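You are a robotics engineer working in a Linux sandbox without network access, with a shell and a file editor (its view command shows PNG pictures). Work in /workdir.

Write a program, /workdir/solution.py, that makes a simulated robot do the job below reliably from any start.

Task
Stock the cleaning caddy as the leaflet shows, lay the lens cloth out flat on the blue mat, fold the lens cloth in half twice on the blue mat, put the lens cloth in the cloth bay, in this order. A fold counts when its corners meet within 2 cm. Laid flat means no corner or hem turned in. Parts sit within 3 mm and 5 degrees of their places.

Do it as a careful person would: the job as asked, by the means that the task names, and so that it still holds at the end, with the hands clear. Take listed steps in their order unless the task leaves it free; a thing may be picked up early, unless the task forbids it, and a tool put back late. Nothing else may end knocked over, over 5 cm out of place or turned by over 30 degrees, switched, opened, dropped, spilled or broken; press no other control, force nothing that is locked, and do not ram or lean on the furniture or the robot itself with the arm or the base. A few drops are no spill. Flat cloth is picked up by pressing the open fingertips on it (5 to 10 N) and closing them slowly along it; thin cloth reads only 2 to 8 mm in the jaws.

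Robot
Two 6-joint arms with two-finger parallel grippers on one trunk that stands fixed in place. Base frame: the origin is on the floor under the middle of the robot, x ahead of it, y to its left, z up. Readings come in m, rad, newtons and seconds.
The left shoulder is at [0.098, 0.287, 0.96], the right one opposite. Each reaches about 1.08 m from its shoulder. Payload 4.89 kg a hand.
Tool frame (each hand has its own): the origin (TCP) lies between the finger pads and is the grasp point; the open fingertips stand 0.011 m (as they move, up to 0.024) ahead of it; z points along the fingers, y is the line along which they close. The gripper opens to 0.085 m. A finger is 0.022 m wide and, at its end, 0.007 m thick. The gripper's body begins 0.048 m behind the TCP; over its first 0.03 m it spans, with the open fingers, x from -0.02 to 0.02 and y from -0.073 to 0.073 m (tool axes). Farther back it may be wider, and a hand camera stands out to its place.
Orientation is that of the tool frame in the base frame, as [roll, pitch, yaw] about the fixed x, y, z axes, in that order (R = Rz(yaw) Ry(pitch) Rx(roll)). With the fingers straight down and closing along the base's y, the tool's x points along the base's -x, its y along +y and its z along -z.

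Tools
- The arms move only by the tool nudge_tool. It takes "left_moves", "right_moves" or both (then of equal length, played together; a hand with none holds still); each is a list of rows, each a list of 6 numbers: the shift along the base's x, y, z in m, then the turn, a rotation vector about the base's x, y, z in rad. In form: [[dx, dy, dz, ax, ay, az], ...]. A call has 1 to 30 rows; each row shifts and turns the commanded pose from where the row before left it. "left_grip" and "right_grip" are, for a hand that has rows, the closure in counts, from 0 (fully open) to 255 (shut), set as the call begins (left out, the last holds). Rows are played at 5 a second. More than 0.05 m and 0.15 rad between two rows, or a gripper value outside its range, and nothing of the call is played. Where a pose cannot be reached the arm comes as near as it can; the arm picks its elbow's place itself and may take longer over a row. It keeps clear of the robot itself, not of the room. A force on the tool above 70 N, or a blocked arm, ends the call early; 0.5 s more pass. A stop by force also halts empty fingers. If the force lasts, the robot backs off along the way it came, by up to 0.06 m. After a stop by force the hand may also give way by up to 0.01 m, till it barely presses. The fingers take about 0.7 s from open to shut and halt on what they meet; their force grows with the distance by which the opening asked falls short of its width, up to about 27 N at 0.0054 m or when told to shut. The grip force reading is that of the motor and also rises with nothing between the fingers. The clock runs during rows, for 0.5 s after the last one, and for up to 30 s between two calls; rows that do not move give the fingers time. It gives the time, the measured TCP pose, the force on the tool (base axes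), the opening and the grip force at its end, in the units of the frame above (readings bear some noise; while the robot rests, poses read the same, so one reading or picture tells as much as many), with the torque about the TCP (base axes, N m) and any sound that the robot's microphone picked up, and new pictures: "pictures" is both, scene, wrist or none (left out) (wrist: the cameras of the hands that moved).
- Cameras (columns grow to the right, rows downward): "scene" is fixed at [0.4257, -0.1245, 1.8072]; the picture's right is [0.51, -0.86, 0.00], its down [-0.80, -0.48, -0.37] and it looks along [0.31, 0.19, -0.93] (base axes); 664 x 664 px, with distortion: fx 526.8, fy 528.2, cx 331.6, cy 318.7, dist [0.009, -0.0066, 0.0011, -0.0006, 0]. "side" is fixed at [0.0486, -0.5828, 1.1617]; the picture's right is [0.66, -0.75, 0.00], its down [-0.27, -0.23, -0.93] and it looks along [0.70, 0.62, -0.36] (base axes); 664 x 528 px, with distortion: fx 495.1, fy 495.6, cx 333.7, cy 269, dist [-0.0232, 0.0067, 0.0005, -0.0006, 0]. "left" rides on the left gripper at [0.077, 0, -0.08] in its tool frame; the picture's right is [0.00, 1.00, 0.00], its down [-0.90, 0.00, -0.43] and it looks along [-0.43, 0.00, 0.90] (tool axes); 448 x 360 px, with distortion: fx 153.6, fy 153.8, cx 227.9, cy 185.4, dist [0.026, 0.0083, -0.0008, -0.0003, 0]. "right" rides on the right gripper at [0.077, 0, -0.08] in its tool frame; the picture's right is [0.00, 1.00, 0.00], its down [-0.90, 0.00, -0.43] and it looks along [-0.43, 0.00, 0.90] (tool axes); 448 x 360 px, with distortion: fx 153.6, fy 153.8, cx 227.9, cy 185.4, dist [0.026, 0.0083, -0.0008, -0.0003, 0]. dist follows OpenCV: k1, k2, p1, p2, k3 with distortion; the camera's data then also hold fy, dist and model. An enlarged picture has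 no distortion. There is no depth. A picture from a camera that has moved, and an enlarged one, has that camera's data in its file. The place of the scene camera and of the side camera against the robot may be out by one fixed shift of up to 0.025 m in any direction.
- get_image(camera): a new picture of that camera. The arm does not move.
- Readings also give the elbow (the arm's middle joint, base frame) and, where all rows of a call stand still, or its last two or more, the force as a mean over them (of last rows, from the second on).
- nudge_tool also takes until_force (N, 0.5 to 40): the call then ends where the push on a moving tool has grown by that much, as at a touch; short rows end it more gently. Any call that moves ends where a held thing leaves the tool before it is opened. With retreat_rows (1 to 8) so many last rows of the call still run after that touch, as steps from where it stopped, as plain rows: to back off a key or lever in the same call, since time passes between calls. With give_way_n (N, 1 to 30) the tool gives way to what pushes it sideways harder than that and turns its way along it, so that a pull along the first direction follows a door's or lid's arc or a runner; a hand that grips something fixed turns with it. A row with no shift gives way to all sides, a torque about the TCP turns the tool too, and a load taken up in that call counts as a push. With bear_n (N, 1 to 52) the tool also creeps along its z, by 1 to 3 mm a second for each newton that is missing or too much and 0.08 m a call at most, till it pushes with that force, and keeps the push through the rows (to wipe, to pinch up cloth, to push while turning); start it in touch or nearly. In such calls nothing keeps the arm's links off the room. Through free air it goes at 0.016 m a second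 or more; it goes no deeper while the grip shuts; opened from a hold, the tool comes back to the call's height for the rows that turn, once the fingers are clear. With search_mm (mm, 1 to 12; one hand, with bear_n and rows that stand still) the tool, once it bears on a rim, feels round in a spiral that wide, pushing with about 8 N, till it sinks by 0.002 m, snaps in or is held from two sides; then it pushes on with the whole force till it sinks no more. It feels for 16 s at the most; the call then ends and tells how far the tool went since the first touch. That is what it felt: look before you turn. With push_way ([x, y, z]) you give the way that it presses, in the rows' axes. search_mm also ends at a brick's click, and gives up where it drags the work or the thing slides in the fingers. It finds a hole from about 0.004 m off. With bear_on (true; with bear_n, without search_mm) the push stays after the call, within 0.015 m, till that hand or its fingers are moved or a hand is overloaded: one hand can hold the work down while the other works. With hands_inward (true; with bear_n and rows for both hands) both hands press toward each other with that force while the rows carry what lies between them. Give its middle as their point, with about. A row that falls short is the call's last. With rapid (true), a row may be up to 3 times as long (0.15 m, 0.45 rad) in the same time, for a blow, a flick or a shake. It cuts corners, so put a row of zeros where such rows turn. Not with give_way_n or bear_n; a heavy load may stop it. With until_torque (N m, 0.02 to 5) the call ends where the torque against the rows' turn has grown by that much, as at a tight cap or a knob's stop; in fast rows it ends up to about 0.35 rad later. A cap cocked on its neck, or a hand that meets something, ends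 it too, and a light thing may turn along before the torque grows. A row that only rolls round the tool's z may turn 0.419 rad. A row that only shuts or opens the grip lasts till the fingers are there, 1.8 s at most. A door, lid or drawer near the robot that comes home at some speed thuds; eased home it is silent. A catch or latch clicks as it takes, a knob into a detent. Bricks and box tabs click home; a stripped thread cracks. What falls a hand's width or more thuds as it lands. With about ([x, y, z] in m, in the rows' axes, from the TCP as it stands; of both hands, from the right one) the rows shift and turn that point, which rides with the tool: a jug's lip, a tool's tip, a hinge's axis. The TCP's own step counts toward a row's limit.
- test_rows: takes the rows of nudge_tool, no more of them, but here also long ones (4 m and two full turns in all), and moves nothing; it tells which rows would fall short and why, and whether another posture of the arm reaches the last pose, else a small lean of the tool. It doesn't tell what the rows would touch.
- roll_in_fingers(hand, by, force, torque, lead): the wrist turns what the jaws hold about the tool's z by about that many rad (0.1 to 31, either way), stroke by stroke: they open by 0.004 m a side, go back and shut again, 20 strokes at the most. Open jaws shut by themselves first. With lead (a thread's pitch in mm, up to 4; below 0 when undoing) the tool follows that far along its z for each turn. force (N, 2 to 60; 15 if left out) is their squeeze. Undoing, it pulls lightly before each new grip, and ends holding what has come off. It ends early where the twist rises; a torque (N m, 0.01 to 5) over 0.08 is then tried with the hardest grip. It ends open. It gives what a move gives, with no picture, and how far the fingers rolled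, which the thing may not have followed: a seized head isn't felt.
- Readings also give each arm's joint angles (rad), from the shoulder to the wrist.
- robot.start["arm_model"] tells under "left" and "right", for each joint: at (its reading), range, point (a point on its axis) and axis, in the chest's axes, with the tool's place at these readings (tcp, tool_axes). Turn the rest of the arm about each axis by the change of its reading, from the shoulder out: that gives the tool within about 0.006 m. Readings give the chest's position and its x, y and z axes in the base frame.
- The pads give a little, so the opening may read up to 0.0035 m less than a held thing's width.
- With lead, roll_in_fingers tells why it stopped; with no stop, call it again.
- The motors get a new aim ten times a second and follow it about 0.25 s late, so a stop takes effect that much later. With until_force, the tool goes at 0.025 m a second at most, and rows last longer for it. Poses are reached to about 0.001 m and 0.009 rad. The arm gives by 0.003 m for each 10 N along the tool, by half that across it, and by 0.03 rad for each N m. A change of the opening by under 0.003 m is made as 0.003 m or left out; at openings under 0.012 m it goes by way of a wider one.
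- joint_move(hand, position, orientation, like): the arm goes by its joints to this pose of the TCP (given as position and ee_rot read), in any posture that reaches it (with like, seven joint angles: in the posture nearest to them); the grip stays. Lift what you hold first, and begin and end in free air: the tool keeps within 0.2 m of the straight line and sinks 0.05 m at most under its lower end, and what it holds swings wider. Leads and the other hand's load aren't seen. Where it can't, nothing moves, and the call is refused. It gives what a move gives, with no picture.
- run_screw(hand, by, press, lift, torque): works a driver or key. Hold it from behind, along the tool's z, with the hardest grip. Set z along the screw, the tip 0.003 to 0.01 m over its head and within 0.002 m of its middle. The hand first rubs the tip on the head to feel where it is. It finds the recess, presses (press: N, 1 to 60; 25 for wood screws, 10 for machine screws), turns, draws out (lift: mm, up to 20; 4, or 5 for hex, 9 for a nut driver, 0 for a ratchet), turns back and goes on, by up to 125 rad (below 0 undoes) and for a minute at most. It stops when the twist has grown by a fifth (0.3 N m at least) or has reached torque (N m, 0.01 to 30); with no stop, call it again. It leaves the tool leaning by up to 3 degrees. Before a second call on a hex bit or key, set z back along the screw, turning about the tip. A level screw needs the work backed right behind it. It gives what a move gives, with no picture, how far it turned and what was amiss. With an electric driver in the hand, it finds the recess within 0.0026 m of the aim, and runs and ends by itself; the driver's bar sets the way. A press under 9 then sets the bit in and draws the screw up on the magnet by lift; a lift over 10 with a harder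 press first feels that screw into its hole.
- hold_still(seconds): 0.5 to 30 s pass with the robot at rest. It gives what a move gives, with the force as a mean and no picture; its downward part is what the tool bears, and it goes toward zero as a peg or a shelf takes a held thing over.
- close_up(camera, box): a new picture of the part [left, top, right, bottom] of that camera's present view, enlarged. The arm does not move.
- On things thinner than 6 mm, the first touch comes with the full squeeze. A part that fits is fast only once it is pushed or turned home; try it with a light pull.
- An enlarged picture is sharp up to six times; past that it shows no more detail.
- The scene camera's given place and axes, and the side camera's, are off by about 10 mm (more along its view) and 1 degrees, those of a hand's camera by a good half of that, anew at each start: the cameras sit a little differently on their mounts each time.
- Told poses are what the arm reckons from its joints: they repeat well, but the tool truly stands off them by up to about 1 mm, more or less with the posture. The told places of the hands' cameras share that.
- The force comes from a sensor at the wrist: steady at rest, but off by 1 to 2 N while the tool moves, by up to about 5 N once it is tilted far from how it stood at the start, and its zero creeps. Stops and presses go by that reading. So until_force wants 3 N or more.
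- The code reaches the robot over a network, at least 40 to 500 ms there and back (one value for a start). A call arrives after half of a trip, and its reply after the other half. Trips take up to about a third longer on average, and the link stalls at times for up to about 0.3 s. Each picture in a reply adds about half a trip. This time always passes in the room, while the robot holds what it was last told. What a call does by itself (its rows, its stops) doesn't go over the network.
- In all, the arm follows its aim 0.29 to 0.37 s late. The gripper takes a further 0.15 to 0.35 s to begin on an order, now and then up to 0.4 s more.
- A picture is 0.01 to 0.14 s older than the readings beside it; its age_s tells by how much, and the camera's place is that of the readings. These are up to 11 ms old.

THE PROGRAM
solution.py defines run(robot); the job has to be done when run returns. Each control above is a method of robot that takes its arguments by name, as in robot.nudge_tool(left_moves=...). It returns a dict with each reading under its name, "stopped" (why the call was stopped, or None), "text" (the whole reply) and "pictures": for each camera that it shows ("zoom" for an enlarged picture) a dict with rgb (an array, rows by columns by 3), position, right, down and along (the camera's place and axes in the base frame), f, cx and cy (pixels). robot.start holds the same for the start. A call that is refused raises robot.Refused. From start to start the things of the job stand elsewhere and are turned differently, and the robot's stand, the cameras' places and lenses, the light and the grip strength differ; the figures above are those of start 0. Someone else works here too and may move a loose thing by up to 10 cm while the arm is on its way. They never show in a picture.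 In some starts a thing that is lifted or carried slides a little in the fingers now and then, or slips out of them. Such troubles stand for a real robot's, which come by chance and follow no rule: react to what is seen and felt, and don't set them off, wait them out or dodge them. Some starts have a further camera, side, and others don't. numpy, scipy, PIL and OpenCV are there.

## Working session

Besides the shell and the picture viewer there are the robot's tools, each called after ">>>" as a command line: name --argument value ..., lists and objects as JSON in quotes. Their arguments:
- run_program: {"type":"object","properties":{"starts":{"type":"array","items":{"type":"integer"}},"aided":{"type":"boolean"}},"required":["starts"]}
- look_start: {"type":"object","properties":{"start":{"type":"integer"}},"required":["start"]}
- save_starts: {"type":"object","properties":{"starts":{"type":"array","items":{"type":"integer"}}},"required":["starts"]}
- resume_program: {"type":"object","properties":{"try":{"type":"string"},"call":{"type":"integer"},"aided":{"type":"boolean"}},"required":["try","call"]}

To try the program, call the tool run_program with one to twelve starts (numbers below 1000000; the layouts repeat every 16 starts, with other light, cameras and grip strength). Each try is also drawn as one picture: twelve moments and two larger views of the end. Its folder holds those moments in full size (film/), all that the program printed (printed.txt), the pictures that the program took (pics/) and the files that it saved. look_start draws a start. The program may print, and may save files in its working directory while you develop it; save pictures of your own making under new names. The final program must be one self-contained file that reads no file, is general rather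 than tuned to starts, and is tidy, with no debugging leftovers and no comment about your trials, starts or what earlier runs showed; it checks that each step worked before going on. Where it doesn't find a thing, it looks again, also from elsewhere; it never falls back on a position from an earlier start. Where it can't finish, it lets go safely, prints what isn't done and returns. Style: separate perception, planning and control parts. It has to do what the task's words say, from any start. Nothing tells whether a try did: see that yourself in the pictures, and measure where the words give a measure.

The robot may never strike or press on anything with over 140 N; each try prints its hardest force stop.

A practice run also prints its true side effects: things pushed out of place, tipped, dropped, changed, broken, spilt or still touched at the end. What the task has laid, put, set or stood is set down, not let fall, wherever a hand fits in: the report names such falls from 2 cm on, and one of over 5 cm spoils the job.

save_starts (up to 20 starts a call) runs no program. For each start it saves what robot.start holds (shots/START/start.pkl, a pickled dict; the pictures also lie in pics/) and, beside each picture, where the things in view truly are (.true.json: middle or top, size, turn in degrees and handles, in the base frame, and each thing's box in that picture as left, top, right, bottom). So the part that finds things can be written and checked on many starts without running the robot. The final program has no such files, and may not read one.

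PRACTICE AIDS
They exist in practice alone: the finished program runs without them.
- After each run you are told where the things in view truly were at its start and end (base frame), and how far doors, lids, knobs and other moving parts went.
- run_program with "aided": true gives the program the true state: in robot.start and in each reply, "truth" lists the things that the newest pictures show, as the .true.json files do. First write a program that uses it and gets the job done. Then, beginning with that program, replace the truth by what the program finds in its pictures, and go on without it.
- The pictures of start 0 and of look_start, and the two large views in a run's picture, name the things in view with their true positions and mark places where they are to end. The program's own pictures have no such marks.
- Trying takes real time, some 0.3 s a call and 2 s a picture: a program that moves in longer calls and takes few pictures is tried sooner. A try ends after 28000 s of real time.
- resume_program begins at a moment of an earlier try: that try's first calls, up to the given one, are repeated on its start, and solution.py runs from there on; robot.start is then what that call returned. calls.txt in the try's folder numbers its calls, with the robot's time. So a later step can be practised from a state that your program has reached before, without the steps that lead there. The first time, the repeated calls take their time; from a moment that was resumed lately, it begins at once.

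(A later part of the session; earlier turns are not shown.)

```bash
cd /workdir && cat src/o_cloth.py && cat dev/ck.py dev/e33.py dev/cb.py
```

```text
# ---------------------------------------------------------------- planning: hands on the cloth

@dataclass
class Span:
    """The line between the two hands' fingertips, and how the hands stand to it."""
    middle: np.ndarray
    angle: float        # of the way from the right hand to the left
    width: float
    twists: np.ndarray = field(default_factory=lambda: np.array([-np.pi, 0.0]))     # the hands' yaws, less the angle
    tilt: float = 0.0   # of both hands, toward `ahead`
    splay: np.ndarray = field(default_factory=lambda: np.zeros(2))      # the least that each hand leans outward

    @classmethod
    def between(cls, left, right):
        return cls((left + right) / 2, np.pi / 2 + wrap(bearing(left - right) - np.pi / 2), norm(left - right))

    @property
    def ahead(self):
        return heading(self.angle - np.pi / 2)

    def outward(self, hand):
        return SIDE[hand] * heading(self.angle)

    def tip(self, hand):
        return self.middle + self.outward(hand) * self.width / 2

    def shifted(self, shift):
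        return replace(self, middle=self.middle + shift)

    def at_height(self, z):
        return replace(self, middle=at(self.middle, z))

    def inset(self, aside, ahead):
        """The span with its tips moved toward each other and ahead; each is one length, or the left's and the right's."""
        tips = [self.tip(hand) - self.outward(hand) * a + self.ahead * b
                for hand, a, b in zip(HANDS, np.broadcast_to(aside, 2), np.broadcast_to(ahead, 2))]
        return replace(Span.between(*tips), twists=self.twists, tilt=self.tilt, splay=self.splay)

    def toward(self, other, share):
        return Span(*(a + share * (b - a) for a, b in zip(vars(self).values(), vars(other).values())))

    def poses(self, level=False):
        """Both hands' poses, leant apart as far as keeps the arms clear of each other."""
        for spread in np.arange(0, 0.61, 0.04):
            poses = {hand: unwound(hand, tips_at(hand, self.tip(hand), self.angle + twist,
                                                 leaning(self.outward(hand), max(spread, splay)) + leaning(self.ahead, self.tilt), level))
                     for hand, twist, splay in zip(HANDS, self.twists, self.splay)}
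            if arms_apart(poses) > 0.005:
                break
        return poses


def unwound(hand, pose):
    return replace(pose, yaw=pose.yaw - 1.01 * overwound(hand, pose))


def spans_along(stops, step=0.03):
    """Spans at small steps from each stop to the next."""
    return [a.toward(b, share) for a, b in zip(stops, stops[1:])
            for share in np.linspace(0, 1, int(max(norm(b.middle - a.middle) / step, abs(b.angle - a.angle) / 0.12)) + 2)[1:]]


def on_fingertips(pose):
    """The pose raised so far that the fingertips' lower edge, not their middle, is at its place."""
    return pose.raised(abs(pose.axes[2, :2]) @ [FINGER / 2, 0.007])


def workable(poses):
    return all(in_reach(hand, pose) for hand, pose in poses.items()) and arms_apart(poses) > -0.005


def lookout(hand, point, height):
    """The pose that has the hand's camera about that high over a point, on the far side of the fingers."""
    yaw = arm_bearing(hand, point) - SIDE[hand] * 2.6
    return unwound(hand, tips_at(hand, point + UP * (height - 0.1) + heading(yaw) * 0.077, yaw))


def corner_turn(hand, corner):
    """How far a hand has to turn a corner so that the cloth trails flat behind hands that go away from the robot."""
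    short = wrap(bearing([-1, -SIDE[hand]]) - corner.inward)
    if not corner.turned:
        return short
    flap = wrap(corner.inward + corner.side * np.pi / 4 + np.pi)
    return -2 * flap + wrap(short + 2 * flap)


def corner_grip(hand, corner, depth):
    """The pose in which the jaws close across a corner, up to a depth, with room in the wrist's range to turn it after."""
    inward, winding = heading(corner.inward), corner_turn(hand, corner)
    poses = [tips_at(hand, corner.point + inward * 0.012, usable_yaw(hand, corner.point, corner.inward + half), level=True)
             for half in (0, np.pi)]
    pose = min(poses, key=lambda pose: 9 * (not in_reach(hand, pose)) + abs(pose.yaw + SIDE[hand] * 1.2)
               + 9 * abs(overwound(hand, replace(pose, yaw=pose.yaw + winding))))
    for _ in range(3):
        edge = pose.axes[:, 0] * np.sign(pose.axes[:, 0] @ inward) * FINGER / 2
        pose = tips_at(hand, corner.point + inward * depth - edge + UP * min(edge[2], 0), pose.yaw, level=True)
    return pose


def trail(direction, length, height, drag=0.0):
    """The way that lays down what hangs by that length: shifts from its end, each with the share of the hand's last tilt."""
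    return [(UP * up - direction * back, share) for back, up, share in
            ((length + 0.02 + drag, length + 0.03, 0), (length + 0.01 + 0.8 * drag, length, 0), (length, length - 0.03, 0),
             (0.045, 0.037, 1), (0.005, height + 0.01, 1), (0, height, 1))]


def hem_span(cloth):
    """Where to take a cloth that lies nearly flat: at both ends of its best hem within reach."""
    spans = []
    for direction in (-AHEAD, LEFT, -LEFT):
        side = cloth.side(direction)
        along, inward = side_axes(side)
        ends = [cloth.edge(end + way * 0.03 + inward * 0.02, -way) + way * 0.014 for end, way in ((side[0], along), (side[-1], -along))]
        span = Span.between(*(cloth.edge(end, -inward) + inward * 0.008 for end in ends))
        flaws = cloth.blunt(side[0]) + 1.0 * cloth.blunt(side[-1]) + 0.7 * abs(direction[1]) + 9 * (not workable(span.poses(level=True)))
        spans.append((span.width - 0.05 * flaws, span))
    return max(spans, key=lambda scored: scored[0])[1]


def arch(start, end, shape):
    """Spans on the way from one to another, each given as its share of the way and its height over the end."""
    return [start.toward(end, share).at_height(end.middle[2] + height) for share, height in shape]


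def crease_scoop(cloth, floor, opening):
    """The span in which the hands, leant toward the robot, have both ends of the last crease between their fingers."""
    side, tilt = cloth.side(-AHEAD), PAR['th']
    along, inward = side_axes(side)
    middle = cloth.edge(side.mean(axis=0), -inward) + inward * 0.02
    ends = [cloth.edge(cloth.edge(middle, way) - way * aside, -inward) for way, aside in zip((-along, along), PAR['aside3'])]
    height = floor + (opening / 2 + 0.007) * np.sin(tilt) + PAR['dz3']
    return replace(Span.between(*(at(end + inward * (PAR['ins'] + opening / 2 * np.cos(tilt)), height) for end in ends)), tilt=-tilt)
def gaps(tag):
    T=own(); f=lambda v:'(%3.0f %3.0f %3.0f)'%tuple(v*1000); D=norm(T[:,None]-T)
    if D.max()>0.2: log('GAP %-4s'%tag,'D-A',f(T[3]-T[0]),'C-B',f(T[2]-T[1]))
    else: log('GAP %-4s'%tag,'rel B: C',f(T[2]-T[1]),'D',f(T[3]-T[1]),'A',f(T[0]-T[1]),'zB %.0f'%(T[1,2]*1000-742),'max xy %.0f xyz %.0f'%(norm((T[:,None]-T)[...,:2]).max()*1000,D.max()*1000))
def plog(b,hands):
    b.robot.get_image(camera=list(hands)[-1]); T=own()
    log('PINCH',[b.opening(h) for h in hands],*['ABCD'[j]+h[0]+str(np.round((T[j]-b.tip(h))*1000).astype(int)) for h in hands for j in range(4) if norm(T[j]-b.tip(h))<0.06])
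def shot(bench,c):
    v=VIEWS[-1][2]; T=own(); NS[0]+=1
    tag='r1' if c.spread>0.7 else 'f1' if c.folded(1) else 'f2' if c.size[1]<0.21 else 'x'
    log('[%d %.0f]'%(CLOCK[1],CLOCK[0]),tag,'spread %.3f'%c.spread,'open',TRUTH['lens cloth'].get('lies_open'),'chords',np.array([norm(s[0]-s[-1]) for s in c.sides]).round(3),'size',c.size.round(3),'flat',c.flat)
    if tag!='x': gaps(tag)
    M=c.middle; r=0.24 if tag in('r1','x') else 0.18 if tag=='f1' else 0.11; im=topview(v,M,r).copy()
    for j,k in enumerate(T): cv2.circle(im,(int((M[1]+r-k[1])*250/r),int((M[0]+r-k[0])*250/r)),4,((255,0,0),(0,160,0),(0,0,0),(255,0,255))[j],1)
    cv2.imwrite('t%d%s.png'%(NS[0],tag),im[:,:,::-1])
BASE=dict(corner={'left':(0.019,0.003,0.0016),'right':(0.012,0.006,0.0012)},x1=0.141,reach1=(0.008,0.028),dx1=0.0,h1=0.015,rel1=0.06,sweep1=0.0,ha=0.007,sweepa=0.025,tol=0.04,
  aside2=(0.015,0.015),z2=0.0,dx2=-0.002,th2=1.0,reach2=0.008,t2=0.5,top2=0.112,h2=0.006,rel2=0.05,
  th=0.8,ins=0.03,w3=0.04,dz3=0.0,slice=0.0,lift3=0.0,end3=0.055,t3=0.7,aside3=(0.018,0.044),drag3=0.0,h3=0.014,rel3=0.028)
def transfer(bench,c,o):
    PAR.update(BASE); PAR.update(o); log('VARIANT',o); b=bench.body; top=scoop_up(bench,c)
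    if top:
        b.view('right'); gaps('hang')
        end=replace(top,middle=bench.point(-0.07,local(top.middle,bench.mat)[1],CLOTH_THICKNESS),angle=np.pi/2,tilt=-PAR['t3'])
        if lay_down(b,top,end,-AHEAD,0.15-PAR['ins'],PAR['h3'],PAR['drag3']): let_go(b,HANDS,opening=PAR['rel3'])
    put_cloth_down(bench); return survey_cloth(bench,3)
TA={}; TB=dict(dz3=-0.002); TC=dict(th=0.6,ins=0.025,w3=0.045,dz3=-0.001); TD=dict(th=1.0,ins=0.035,w3=0.035,dz3=-0.001); TE=dict(ins=0.042,w3=0.05,dz3=-0.001)
TF=dict(slice=0.013,dz3=-0.001); TG=dict(lift3=0.012,dz3=-0.001,ins=0.035)
SW=dict(sweep1=0.02,rel1=0.05,h1=0.01,reach1=(0.016,0.032))
VAR={1:({},[TA,TD,TE]),17:({},[TB,TF,TG]),33:({},[TC,TG,TB]),49:({},[TD,TB,TA]),
     14:(SW,[TE,TA,TD]),30:(SW,[TF,TC,TE]),46:({},[TG,TE,TF]),2:({},[TD,TF,TC]),18:(SW,[TB,TD,TG]),34:(dict(again=1),[TE,TA]),
     62:(dict(skip=1),[]),12:(dict(skip=1),[])}
def run(robot):
    b,bench,n=setup(robot); PAR.update(BASE); o,ts=VAR[n]; PAR.update(o); log(VAR[n])
    try:
        bench.measure()
        def limit(v):
            if CLOCK[0]>350: raise Trouble('time')
        Spy.limit=staticmethod(limit)
        c=fold_twice(bench)
        for o in ts:
            if c.size[1]<0.21: c=transfer(bench,c,o)
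    except Trouble as e: log('TROUBLE',e)
    finally: dump(bench)
def level(bench): return bench.mat[3]+CLOTH_THICKNESS
NS=[0]
def look(b,bench,tag,z=None,M=None):
    b.park(); z=z or level(bench)
    c=find_cloth(b.view('scene'),z); v=b.view('scene',c.middle,0.26); c=find_cloth(v,z); cl(tag)
    K=c.outline[c.corners]; T=own()
    log('   spread %.3f'%c.spread,'chords',np.array([norm(s[0]-s[-1]) for s in c.sides]),'rect',np.round(cv2.minAreaRect(c.outline[:,:2].astype(np.float32))[1],3),'folds',len(c.folds),'gaps',np.round([norm(T[i]-T[j])*1000 for i,j in ((0,3),(1,2),(0,1),(2,3),(0,2),(1,3))]),'err',np.array([norm((T-k)[:,:2]).min() for k in K])*1000)
    M=bench.point(0,0) if M is None else M; im=topview(v,M,0.25).copy()
    for k in T: cv2.circle(im,(int((M[1]+.25-k[1])*1000),int((M[0]+.25-k[0])*1000)),4,(255,0,0),1)
    NS[0]+=1; cv2.imwrite('t%d%s.png'%(NS[0],tag),im[:,:,::-1]); return c
def rise(b,d=np.zeros(3)): b.move({h:[b.pose(h).shifted(d*0.01+UP*0.03),tips_at(h,b.tip(h)+UP*0.09,b.pose(h).yaw,b.pose(h).lean)] for h in HANDS},step=0.02)
def spots(c,side,inside,aside):
    out=[]
    for k,e in ((side[0],unit(side[-1]-side[0])),(side[-1],unit(side[0]-side[-1]))):
        n=np.cross(UP,unit(side[-1]-side[0]))
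        p=c.edge(k+e*0.03+n*max(inside,0.02),-e)+e*aside
        out.append(c.edge(p,-n)+n*inside)
    return out
def side_toward(c,d): return max(c.sides,key=lambda s:s.mean(0)@d)
def wpic(b,h,tag,r=0.05):
    NS[0]+=1; save('w%d%s'%(NS[0],tag),b.view(h,b.tip(h),r))
def peek(b,tag,P,rad=0.25,z=0.745):
    v=b.view('scene',at(P,z),rad*1.1); cl(tag); im=topview(v,P,rad,z).copy()
    for j,k in enumerate(own()): cv2.putText(im,'ABCD'[j],(int((P[1]+rad-k[1])*250/rad)-4,int((P[0]+rad-k[0])*250/rad)+4),0,0.4,(255,0,0),1)
    NS[0]+=1; cv2.imwrite('t%d%s.png'%(NS[0],tag),im[:,:,::-1]); return v
def setup(robot,clear=True,caddy=False):
    robot=Spy(robot); b=Body(robot); bench=Bench(b); M=TRUTH['blue mat']['top']; bench.mat=np.array([M[0],M[1],0,M[2]])
    b.move({'right':[parked('right')],'left':[Pose(np.array([0.55,0.45,1.0]),0.0)]},step=0.14,rapid=True); b.view('scene')
    if clear:
        ps=[TRUTH[k.name] for k in KINDS if k.name in TRUTH and TRUTH[k.name]['centre'][1]<own()[0][1]+0.07]
        for t in sorted(ps,key=lambda t:t['centre'][0]):
            P=np.array(t['centre']); P[2]-=0.024*('blower' in t['name']); y=wrap(np.radians(t['yaw'])+np.pi/2,np.pi/2) if 'tissue' in t['name'] else 0.0
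            p=tips_at('left',at(P,P[2]+0.003),y); b.move({'left':[p.raised(0.12),p.raised(0.1),p]},{'left':0.065},step=0.12,spin=0.4,rapid=True); b.jaws({'left':0})
            b.move({'left':[p.raised(0.13),Pose(np.array([0.48,P[1]+0.05,0.93]),y)]},step=0.14,rapid=True); b.jaws({'left':0.065})
    return b,bench,int(os.getcwd().split('start')[-1])
PAR={}
def cors(cs,views):
    T=own(); log('[%d %.0f] corners'%(CLOCK[1],CLOCK[0]))
    for c in cs:
        j=norm(T-c.point).argmin(); log('    ',c.point,'in %.0f ang %.0f notch %.2f side %d'%(np.degrees(c.inward),np.degrees(c.angle),c.notch,c.side),c.unfolded[:2],'ABCD'[j],np.round((c.point-T[j])*1000,1) if norm(c.point-T[j])<0.02 else '')

def shot(bench,c):
    v=VIEWS[-1][2]; T=own(); NS[0]+=1
    tag='r1' if c.spread>0.7 else 'f1' if c.folded(1) else ('f2' if bench.caddy is None or caddy_gap(bench.caddy.pose,c.middle[None])>0 else 're') if c.folded(2) else 'x'
    cl(tag); log('   spread %.3f'%c.spread,'chords',np.array([norm(s[0]-s[-1]) for s in c.sides]),'size',c.size,'folds',len(c.folds),'gaps',np.round([norm(T[i]-T[j])*1000 for i,j in ((0,3),(1,2),(0,1),(2,3),(0,2),(1,3))]),'bulge %.3f %.3f'%(c.bulge(-AHEAD),c.bulge(AHEAD)))
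    M=c.middle; r=0.24 if c.size[1]>0.2 else 0.13; im=topview(v,M,r).copy()
    for j,k in enumerate(T): cv2.circle(im,(int((M[1]+r-k[1])*250/r),int((M[0]+r-k[0])*250/r)),4,((255,0,0),(0,160,0),(0,0,0),(255,0,255))[j],1)
    cv2.imwrite('t%d%s.png'%(NS[0],tag),im[:,:,::-1])
```

```bash
cd /workdir && cat src/a_head.py src/b_things.py src/c_geom.py src/h_cloth.py src/m_arm.py src/s_control.py
```

```text
"""Stock the cleaning caddy, lay the lens cloth flat, fold it twice and put it in the cloth bay.

The file has five parts: the things of the job, geometry, perception, planning, and control with the job's steps.
"""
from dataclasses import dataclass, field, replace
from functools import cache, cached_property, partial
from itertools import combinations, product

import cv2
import numpy as np
from scipy.ndimage import maximum_filter1d, uniform_filter1d
from scipy.optimize import least_squares
from scipy.sparse import csgraph, csr_matrix
from scipy.spatial.transform import Rotation

# ---------------------------------------------------------------- the robot and the things of the job

HANDS = ("left", "right")
SIDE = {"left": 1, "right": -1}
UPPER_ARM, FOREARM = 0.425, 0.392
STROKE = 0.085          # the widest opening of the jaws
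FINGER = 0.022          # a finger's width
TIP = 0.023             # the shut fingertips, ahead of the TCP
PAD_END = 0.0095        # the end of an open pad's face, ahead of the TCP
MOUNT_ERROR = {"scene": [0.015, 0.015, 0.02] + [0.015] * 3,
               "left": [0.005] * 3 + [0.008] * 3,
               "right": [0.005] * 3 + [0.008] * 3}

BENCH_HEIGHT = 0.74     # a first guess; the height that counts is measured
MAT = 0.38
MAT_THICKNESS = 0.002
LEAFLET = [(x, y, 0.3) for x in (0.235, 0.4) for y in (-0.3, 0.3)]    # its room behind the mat
CLOTH = 0.30
CLOTH_THICKNESS = 0.0025

CADDY = (0.20, 0.33)    # its own y runs from the cloth bay to the wells
CADDY_HEIGHT = 0.030
BAY = (0.192, 0.1895)
BAY_MIDDLE = -0.0663
BAY_FLOOR = 0.004
WELL_DEPTH = 0.025


@dataclass(frozen=True)
class Kind:
    """A part for the caddy. Its shape is a stack of convex pieces, each a colour and rings of (height, radius)."""
    name: str
    well: tuple             # its place in the caddy's frame, as the leaflet shows it
    pieces: tuple
    grip_height: float      # of the fingertips over its foot
    grip_width: float
    length: float = 0.0     # of a box, along its own y; the radii are then half its thickness

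    @property
    def height(self):
        return self.pieces[-1][1][-1][0]

    @property
    def radius(self):
        return max(radius for _, rings in self.pieces for _, radius in rings)


def bottle(colour):
    return ((colour, ((0, 0.018), (0.029, 0.018))), ("white", ((0.029, 0.018), (0.060, 0.018))),
            (colour, ((0.060, 0.018), (0.064, 0.018), (0.075, 0.010))), ("white", ((0.075, 0.010), (0.091, 0.0097))))


KINDS = (   # in the leaflet's order
    Kind("air blower", (0.064, 0.131), (
        ("red", ((0.006, 0.018), (0.015, 0.022), (0.028, 0.024), (0.048, 0.024), (0.060, 0.0225), (0.074, 0.0155),
                 (0.0835, 0.006))), ("black", ((0.0835, 0.004), (0.122, 0.0015)))), 0.086, 0.007),
    Kind("rinse bottle", (0.0, 0.133), bottle("white"), 0.036, 0.036),
    Kind("lens cleaner bottle", (-0.066, 0.133), bottle("blue"), 0.036, 0.036),
    Kind("loupe", (0.028, 0.071), (
        ("black", ((0, 0.021), (0.030, 0.021), (0.038, 0.016))), ("black", ((0.038, 0.016), (0.0545, 0.0158))),
        ("glass", ((0.0545, 0.0115), (0.055, 0.0115)))), 0.036, 0.032),
    Kind("lens brush", (-0.024, 0.071), (
        ("orange", ((0, 0.012), (0.051, 0.012), (0.060, 0.009))), ("metal", ((0.060, 0.009), (0.070, 0.009))),
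        ("grey", ((0.070, 0.009), (0.088, 0.012), (0.094, 0.0105)))), 0.034, 0.024),
    Kind("swab tube", (-0.072, 0.071), (
        ("green", ((0, 0.015), (0.030, 0.015))), ("white", ((0.030, 0.015), (0.062, 0.015))),
        ("green", ((0.062, 0.015), (0.070, 0.015))), ("white", ((0.070, 0.0155), (0.084, 0.0153)))), 0.046, 0.031),
    Kind("lens tissue pack", (0.0783, 0.0645), (("purple", ((0, 0.011), (0.072, 0.011))),), 0.040, 0.022, 0.056),
)


# ---------------------------------------------------------------- geometry

AHEAD, LEFT, UP = np.eye(3)


def turn(vector):
    return Rotation.from_rotvec(np.asarray(vector, float)).as_matrix()


def about_z(angle):
    c, s = np.cos(angle), np.sin(angle)
    return np.array([[c, -s, 0.0], [s, c, 0.0], [0.0, 0.0, 1.0]])


def heading(angle):
    return np.array([np.cos(angle), np.sin(angle), 0.0])


def bearing(vector):
    return np.arctan2(vector[1], vector[0])


def wrap(angle, half=np.pi):
    return (angle + half) % (2 * half) - half


def norm(vector):
    return np.linalg.norm(vector, axis=-1)


def unit(vector):
    vector = np.asarray(vector, float)
    return vector / np.maximum(norm(vector), 1e-12)[..., None]


def at(point, z):
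    """The point's x and y at height z."""
    return np.array([point[0], point[1], z])


def placed(points, pose, z=0.0):
    """Points of a thing's own frame in the base frame; pose is (x, y, yaw)."""
    return np.asarray(points, float) @ about_z(pose[2]).T + [pose[0], pose[1], z]


def local(points, pose, z=0.0):
    return (np.asarray(points, float) - [pose[0], pose[1], z]) @ about_z(pose[2])


def circle(x, y, radius, z, count):
    angles = np.arange(count) * 2 * np.pi / count
    return np.column_stack([x + radius * np.cos(angles), y + radius * np.sin(angles), np.full(count, z)])


def rectangle(x, y, size, z):
    return np.array([[x + i * size[0] / 2, y + j * size[1] / 2, z] for i, j in ((-1, -1), (1, -1), (1, 1), (-1, 1))])


def along_outline(corners, step):
    """Points spread along a closed polygon, and its direction at each."""
    points, directions = [], []
    for a, b in zip(corners, np.roll(corners, -1, axis=0)):
        count = max(1, int(round(norm(b - a) / step)))
        points.append(a + np.outer((np.arange(count) + 0.5) / count, b - a))
        directions.append(np.tile(unit(b - a), (count, 1)))
    return np.vstack(points), np.vstack(directions)

# ---------------------------------------------------------------- perception: the cloth

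class Plan:
    """A view laid out on a level plane, a millimetre a cell; rows run along x and columns along y."""
    CELL = 0.001

    def __init__(self, view, middle, radius):
        steps = np.arange(-radius, radius, self.CELL)
        self.origin = middle - [radius, radius, 0]
        pixels = view.pixel(middle + np.stack(np.meshgrid(steps, steps, [0], indexing="ij"), axis=-1)[:, :, 0])
        self.rgb = view.sample(pixels) * view.shows(pixels)[..., None]

    def points(self, cells):
        return self.origin + self.CELL * np.column_stack([cells, np.zeros(len(cells))])


def yellow(rgb):
    red, green, blue = np.moveaxis(cv2.GaussianBlur(rgb, (0, 0), 1.0), -1, 0)
    return ((np.minimum(red, green) - blue) / (red + green + blue + 20) > 0.15) & (green > 0.68 * red)


def evenly(outline, step):
    """A closed outline, smoothed, counter-clockwise and with its points one step apart."""
    outline = uniform_filter1d(outline, 3, axis=0, mode="wrap")
    if np.cross(outline, np.roll(outline, -1, axis=0))[:, 2].sum() < 0:
        outline = outline[::-1]
    closed = np.vstack([outline, outline[:1]])
    lengths = np.r_[0, np.cumsum(norm(np.diff(closed, axis=0)))]
    return np.column_stack([np.interp(np.arange(0, lengths[-1], step), lengths, c) for c in closed.T])


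def side_axes(side):
    """The directions along a side of the cloth, counter-clockwise, and across it into the cloth."""
    along = unit(side[-len(side) // 6] - side[len(side) // 6])
    return along, np.cross(UP, along)


@dataclass
class Corner:
    """A sharp place of the cloth's outline."""
    point: np.ndarray
    inward: float       # the direction that halves it
    angle: float
    notch: float        # how sharply the outline bends in beside it, as it does where one layer lies across another
    side: int           # 1 if the notch follows it counter-clockwise round the cloth, else -1
    unfolded: np.ndarray    # the shift that would take it back over the next edge, if that is the fold of its flap

    @property
    def turned(self):
        return self.notch > 0.6


class Cloth:
    """The cloth as it shows from above."""
    STEP = 0.002

    def __init__(self, plan, cells):
        self.outline = evenly(plan.points(cells), self.STEP)
        mask = cv2.fillPoly(np.zeros(plan.rgb.shape[:2], np.uint8), [cells[:, ::-1].astype(np.int32)], 1)
        self.middle = plan.points(np.argwhere(mask)).mean(axis=0)
        self.spread = mask.sum() * plan.CELL ** 2 / CLOTH ** 2

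    def bends(self, length):
        """How far the outline turns at each point, over a length to either side; above 0 at a corner, below at a notch."""
        count = round(length / self.STEP)
        before, after = self.outline - np.roll(self.outline, count, axis=0), np.roll(self.outline, -count, axis=0) - self.outline
        return wrap(bearing(after.T) - bearing(before.T))

    def at(self, index):
        return np.take(self.outline, index, axis=0, mode="wrap")

    @cached_property
    def tips(self):
        """The outline's sharp places, as indices."""
        bends = self.bends(0.01)
        return np.flatnonzero((bends > 0.8) & (bends == maximum_filter1d(bends, 11, mode="wrap")))

    def corner(self, index):
        bends = self.bends(0.008)
        runs = {side: 1 + ((side * (self.tips - index) - 1) % len(self.outline)).min() for side in (1, -1)}
        notches = {side: -np.take(bends, index + side * np.arange(min(runs[side], 13)), mode="wrap").min() for side in runs}
        side = max(notches, key=notches.get)
        point, end = self.at(index), index - side * min(runs[-side], 75)
        across = np.cross(UP, unit(self.at(end - side * 40) - self.at(end - side * 5)))
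        before, after = (unit(self.at(index + k * 5) - self.at(index + k)) for k in (-1, 1))
        return Corner(point, bearing(before + after), np.arccos(before @ after), notches[side], side,
                      2 * across * ((self.at(end - side * 5) - point) @ across))

    @cached_property
    def corners(self):
        """The four points of the outline that span the most, as indices in the outline's order."""
        hull = np.sort(cv2.convexHull(self.outline[:, :2].astype(np.float32), returnPoints=False)[:, 0])
        points = self.outline[hull]
        ways = points[None] - points[:, None]
        areas = np.cross(ways[:, :, None], ways[:, None])[..., 2]
        a, b = np.unravel_index(np.ptp(areas, axis=2).argmax(), ways.shape[:2])
        return np.sort(hull[[a, b, areas[a, b].argmin(), areas[a, b].argmax()]])

    @cached_property
    def sides(self):
        """The outline from each of the four corners to the next."""
        ends = [*self.corners, self.corners[0] + len(self.outline)]
        return [self.at(range(a, b + 1)) for a, b in zip(ends, ends[1:])]

    def side(self, direction):
        """The side that faces a direction."""
        return max(self.sides, key=lambda side: side.mean(axis=0) @ direction)

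    def blunt(self, point):
        """Whether the outline lacks a sharp corner at a point, as it does where the corner is turned in."""
        return self.bends(0.016)[norm(self.outline - point) < 0.007].max() < 1.08

    @cached_property
    def size(self):
        """The short and the long side of the smallest rectangle round it."""
        return np.sort(cv2.minAreaRect(self.outline[:, :2].astype(np.float32))[1])

    @property
    def longest(self):
        """The two of the four corners that lie farthest apart."""
        return max(combinations(self.outline[self.corners], 2), key=lambda ends: norm(ends[0] - ends[1]))

    @property
    def triangular(self):
        return self.spread > 0.42 and norm(np.subtract(*self.longest)) > 0.36

    @property
    def flat(self):
        return self.spread > 0.915 and all(norm(side[0] - side[-1]) > 0.268 and not self.blunt(side[0]) for side in self.sides)

    def folded(self, times):
        """Whether the outline is that of the cloth folded in half so many times."""
        excess = self.size - CLOTH / np.array([2, times])
        return -0.02 < excess.min() and excess.max() < PAR['tol'] and self.spread * CLOTH ** 2 > 0.8 * self.size.prod()

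    def unmoved(self, view, point):
        """Whether another view shows the cloth's edge near a point at the same place."""
        inward = np.cross(UP, unit(np.roll(self.outline, -3, axis=0) - np.roll(self.outline, 3, axis=0)))
        near, seen = norm(self.outline - point) < 0.06, yellow(view.rgb)
        inner, outer = (np.clip(view.pixel((self.outline + offset * inward)[near]), 0, view.size - 1).astype(int) for offset in (0.012, -0.015))
        log('   unmoved %.2f %.2f'%(seen[inner[:, 1], inner[:, 0]].mean(), seen[outer[:, 1], outer[:, 0]].mean()))
        return seen[inner[:, 1], inner[:, 0]].mean() - seen[outer[:, 1], outer[:, 0]].mean() > 0.25

    def edge(self, point, direction):
        """Where the way from a point along a direction last leaves the cloth."""
        offsets = self.outline - point
        aside = abs(offsets @ np.cross(UP, direction))
        return point + direction * (offsets @ direction)[aside <= max(self.STEP, aside.min())].max()

    def corner_near(self, guess, way, outward):
        """Where the edges that face `way` and `outward` meet, at the corner nearest to a guess."""
        near = self.outline[np.argsort(norm(self.outline - guess))[:70]]
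        tip = near[(near @ (way + outward)).argmax()]
        beside = self.edge(tip - way * 0.025 - outward * 0.03, outward)
        return self.edge(beside - outward * 0.02, way) + outward * 0.02

    def ends(self, direction):
        """The two corners of the side that faces a direction, counter-clockwise."""
        side = self.side(direction)
        along, inward = side_axes(side)
        return [self.corner_near(side[0], -inward, -along), self.corner_near(side[-1], -inward, along)]


def find_cloth(view, z):
    """The largest yellow patch that a view shows, taken to lie at a height, or None."""
    patches = blobs(yellow(view.rgb), 150)
    if not patches:
        return None
    points = view.on_plane(patches[0], z)
    plan = Plan(view, (points.min(axis=0) + points.max(axis=0)) / 2, min(0.3, np.ptp(points, axis=0).max() / 2 + 0.02))
    patches = blobs(yellow(plan.rgb), 1500)
    return Cloth(plan, patches[0][:, ::-1]) if patches else None


def find_corners(views, z):
    """The corners of the cloth that show in both of two views, each at its own height."""
    seen = []
    for view in views:
        cloth = find_cloth(view, z)
        seen.append([cloth.corner(index) for index in cloth.tips if view.shows(view.pixel(cloth.at(index)), 10)] if cloth else [])
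    corners = []
    for a, b in product(*seen):
        rays = np.column_stack([views[0].place - a.point, b.point - views[1].place])
        shares = np.linalg.lstsq(rays, b.point - a.point, rcond=None)[0]
        point = a.point + shares[0] * rays[:, 0]
        miss = norm(rays @ shares - b.point + a.point)
        if miss < 0.004 and abs(wrap(a.inward - b.inward)) < 0.5 and -0.02 < point[2] - z < 0.05:
            corners.append(replace(max(a, b, key=lambda corner: corner.notch), point=point,
                                   inward=a.inward + wrap(b.inward - a.inward) / 2, angle=(a.angle + b.angle) / 2))
    return corners


# ---------------------------------------------------------------- planning: poses and reach

FINGERS_DOWN = np.diag([-1.0, 1.0, -1.0])


@dataclass
class Pose:
    """A hand's pose: fingers down, turned by yaw (0: closing along y, camera toward the robot), then leant."""
    position: np.ndarray
    yaw: float
    lean: np.ndarray = field(default_factory=lambda: np.zeros(3))

    @property
    def axes(self):
        return turn(self.lean) @ about_z(self.yaw) @ FINGERS_DOWN

    @property
    def tip(self):
        return self.position + TIP * self.axes[:, 2]

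    def shifted(self, shift):
        return Pose(self.position + shift, self.yaw, self.lean)

    def raised(self, height):
        return self.shifted(UP * height)

    def toward(self, other, share):
        return Pose(self.position + share * (other.position - self.position),
                    self.yaw + share * (other.yaw - self.yaw), self.lean + share * (other.lean - self.lean))


def leaning(direction, angle):
    """The lean that tips the hand's body toward a direction."""
    return np.cross(UP, unit(direction)) * angle


def arm_root(hand):
    return np.array([0.06, 0.42 * SIDE[hand], 0.96])


def arm_bearing(hand, point):
    """The direction of the arm's plane when its wrist stands over the point."""
    way = (np.asarray(point)[:2] - arm_root(hand)[:2])
    return bearing(way) + SIDE[hand] * np.arcsin(min(1.0, 0.134 / norm(way)))


def usable_yaw(hand, point, yaw):
    """The same turn of the hand, counted from the middle of the wrist's range."""
    middle = arm_bearing(hand, point)
    return middle + wrap(yaw - middle)


def wrist_joints(hand, pose):
    """The forearm's end, the two wrist joints after it, and the direction of the arm's plane."""
    fingers = pose.axes[:, 2]
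    second = pose.position - 0.242 * fingers
    plane = heading(arm_bearing(hand, second))
    across = np.cross(UP, plane)
    first = second - 0.1 * unit(np.cross(fingers, across))
    return first + 0.134 * SIDE[hand] * across, first, second, plane


def stretch(hand, pose):
    """How far the arm is stretched in a pose: 1 with a straight elbow."""
    return norm(wrist_joints(hand, pose)[0] - arm_root(hand)) / (UPPER_ARM + FOREARM)


def arm_balls(hand, pose):
    """Middles and radii of balls that fill the arm from the elbow to the fingers."""
    end, first, second, plane = wrist_joints(hand, pose)
    way = end - arm_root(hand)
    length = norm(way)
    along = min(UPPER_ARM, (UPPER_ARM ** 2 - FOREARM ** 2 + length ** 2) / (2 * length))
    elbow = arm_root(hand) + unit(way) * along + np.cross(unit(way), np.cross(UP, plane)) * np.sqrt(UPPER_ARM ** 2 - along ** 2)
    x, y, z = pose.axes.T
    links = ((elbow, end, 0.05), (end, first + 0.1 * (first - end), 0.05), (first, second + 0.2 * (second - first), 0.05),
             (second, pose.position - 0.1 * z, 0.045), (pose.position - 0.07 * z - 0.05 * y, pose.position - 0.07 * z + 0.05 * y, 0.025),
             (pose.position - 0.08 * z, pose.position - 0.08 * z + 0.08 * x, 0.03))
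    return np.vstack([np.linspace(a, b, 6) for a, b, _ in links]), np.repeat([radius for _, _, radius in links], 6)


def arms_apart(poses):
    """The gap between the two arms in these poses."""
    (left, left_radii), (right, right_radii) = (arm_balls(hand, poses[hand]) for hand in HANDS)
    return (norm(left[:, None] - right) - left_radii[:, None] - right_radii).min()


def order_of_going(starts, goals):
    """Which hands go at a time, so that the arms keep clear of each other on the way to their goals."""
    def merit(order):
        poses, gaps = dict(starts), [0.01]
        for hands in order:
            gaps += [arms_apart({**poses, **{hand: starts[hand].toward(goals[hand], share) for hand in hands}})
                     for share in np.linspace(0.05, 0.95, 19)]
            poses.update({hand: goals[hand] for hand in hands})
        return min(gaps) - 0.001 * len(order)

    singly = [(hand,) for hand in goals]
    return max(([tuple(goals)], singly, singly[::-1]), key=merit)


def overwound(hand, pose):
    """How far a pose's yaw lies beyond the wrist's range."""
    roll = pose.yaw - bearing(wrist_joints(hand, pose)[3])
    return roll - np.clip(roll, -2.98, 2.98)


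def in_reach(hand, pose):
    return stretch(hand, pose) < 0.975 and not overwound(hand, pose)


def tips_at(hand, tip, yaw, lean=(0.0, 0.0, 0.0), level=False):
    """The pose with the shut fingertips at a point, leant back only as far as the arm's reach demands.

    With `level` the added lean keeps both fingertips at one height.
    """
    back = arm_bearing(hand, tip)
    if level:
        back += wrap(yaw - back, np.pi / 2)
    for angle in np.arange(0, 1.45, 0.02):
        pose = Pose(np.asarray(tip, float), yaw, np.asarray(lean, float) + leaning(-heading(back), angle))
        pose = pose.shifted(-TIP * pose.axes[:, 2])
        if stretch(hand, pose) < 0.975:
            break
    return pose


def tip_setback(opening):
    """How far the fingertips stand behind their shut place at this opening."""
    return 0.011 * (opening / STROKE) ** 2.7


def parked(hand):
    return Pose(np.array([0.42, 0.5 * SIDE[hand], 1.05]), 0.0)


# ---------------------------------------------------------------- control: hands and cameras

class Trouble(Exception):
    """A step that did not work and cannot be put right."""


class Body:
    """The robot's hands and cameras, with their newest readings."""

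    def __init__(self, robot):
        self.robot = robot
        self.readings = dict(robot.start)
        self.mounts = {camera: np.zeros(6) for camera in MOUNT_ERROR}
        self.first_views = {camera: self.view(camera) for camera in self.mounts}

    def note(self, reply):
        self.readings.update({key: value for key, value in reply.items() if key.startswith(HANDS)})
        return reply

    def state(self, hand):
        axes = Rotation.from_euler("xyz", self.readings[hand + "_ee_rot"]).as_matrix()
        return HandState(np.array(self.readings[hand + "_position"], float), axes, self.opening(hand))

    def pose(self, hand):
        state = self.state(hand)
        across = np.cross(-UP, state.axes[:, 2])
        lean = unit(across) * np.arctan2(norm(across), -state.axes[2, 2])
        yaw = bearing(-(turn(-lean) @ state.axes)[:, 0])
        return Pose(state.position, usable_yaw(hand, state.position, yaw), lean)

    def tip(self, hand):
        return self.pose(hand).tip

    def opening(self, hand):
        return self.readings[hand + "_opening"]

    def force(self, hand):
        return np.array(self.readings[hand + "_force"], float)

    def view(self, camera, point=None, radius=None):
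        """A new picture; with a point, an enlarged one of what lies within the radius round it."""
        hand = self.state(camera) if camera in HANDS else None
        if point is None:
            picture = self.robot.get_image(camera=camera)["pictures"][camera]
        else:
            first = self.first_views[camera]
            if hand:
                point = first.hand.position + first.hand.axes @ hand.axes.T @ (point - hand.position)
            picture = self.robot.close_up(camera=camera, box=first.box(point, radius))["pictures"]["zoom"]
        return View(picture, self.mounts[camera], hand)

    def play(self, rows, openings=None, **options):
        """Play rows for one hand or both; gives the reason if they were stopped."""
        grips = {hand + "_grip": int(np.clip(round(255 * (1 - opening / STROKE)), 0, 255))
                 for hand, opening in (openings or {}).items()}
        for first in range(0, max(map(len, rows.values())), 30):
            moves = {hand + "_moves": np.asarray(part[first:first + 30], float).tolist() for hand, part in rows.items()}
            reply = self.note(self.robot.nudge_tool(**moves, **grips, **options))
            if reply["stopped"]:
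                return reply["stopped"]
        return None

    def rows_for(self, ways, step, spin):
        """Rows that take each hand through its list of poses, the hands in time with each other."""
        rows = {hand: [] for hand in ways}
        now = {hand: self.pose(hand) for hand in ways}
        for poses in zip(*ways.values()):
            goal = dict(zip(ways, poses))
            count = int(max(max(norm(goal[h].position - now[h].position) / step,
                                np.hypot(goal[h].yaw - now[h].yaw, norm(goal[h].lean - now[h].lean)) / spin)
                            for h in ways)) + 1
            for hand in ways:
                between = [now[hand].toward(goal[hand], k / count) for k in range(count + 1)]
                rows[hand] += [np.r_[b.position - a.position, Rotation.from_matrix(b.axes @ a.axes.T).as_rotvec()]
                               for a, b in zip(between, between[1:])]
            now = goal
        return rows

    def move(self, ways, openings=None, step=0.045, spin=0.14, rest=0, **options):
        """Take the hands through their poses; gives the reason if they did not get there."""
        rows = self.rows_for(ways, step, spin)
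        stopped = self.play({hand: part + [np.zeros(6)] * rest for hand, part in rows.items()}, openings, **options)
        if not stopped and any(norm(self.pose(hand).position - ways[hand][-1].position) > 0.015 for hand in ways):
            return "the arm fell short"
        return stopped

    def shift(self, shifts, count, openings=None, **options):
        rows = {hand: [np.r_[np.asarray(shift, float) / count, 0, 0, 0]] * count for hand, shift in shifts.items()}
        return self.play(rows, openings, **options)

    def stay(self, hands, count=1, openings=None, **options):
        return self.shift({hand: np.zeros(3) for hand in hands}, count, openings, **options)

    def jaws(self, openings):
        return self.stay(openings, 1, openings)

    def travel(self, goals, openings=None):
        """Take the hands straight to their goals, one after the other if they would meet."""
        for hands in order_of_going({hand: self.pose(hand) for hand in HANDS}, goals):
            stopped = self.move({hand: [goals[hand]] for hand in hands}, openings and {hand: openings[hand] for hand in hands})
            if stopped:
                return stopped
        return None

    def park(self, hands=HANDS):
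        """Up, and back to where the arms hide nothing from the scene camera."""
        low = {hand: self.pose(hand) for hand in hands if self.tip(hand)[2] < 0.9}
        if low:
            self.move({hand: [tips_at(hand, at(now.tip, 0.92), now.yaw, now.lean)] for hand, now in low.items()})
        return self.travel({hand: parked(hand) for hand in hands})
```

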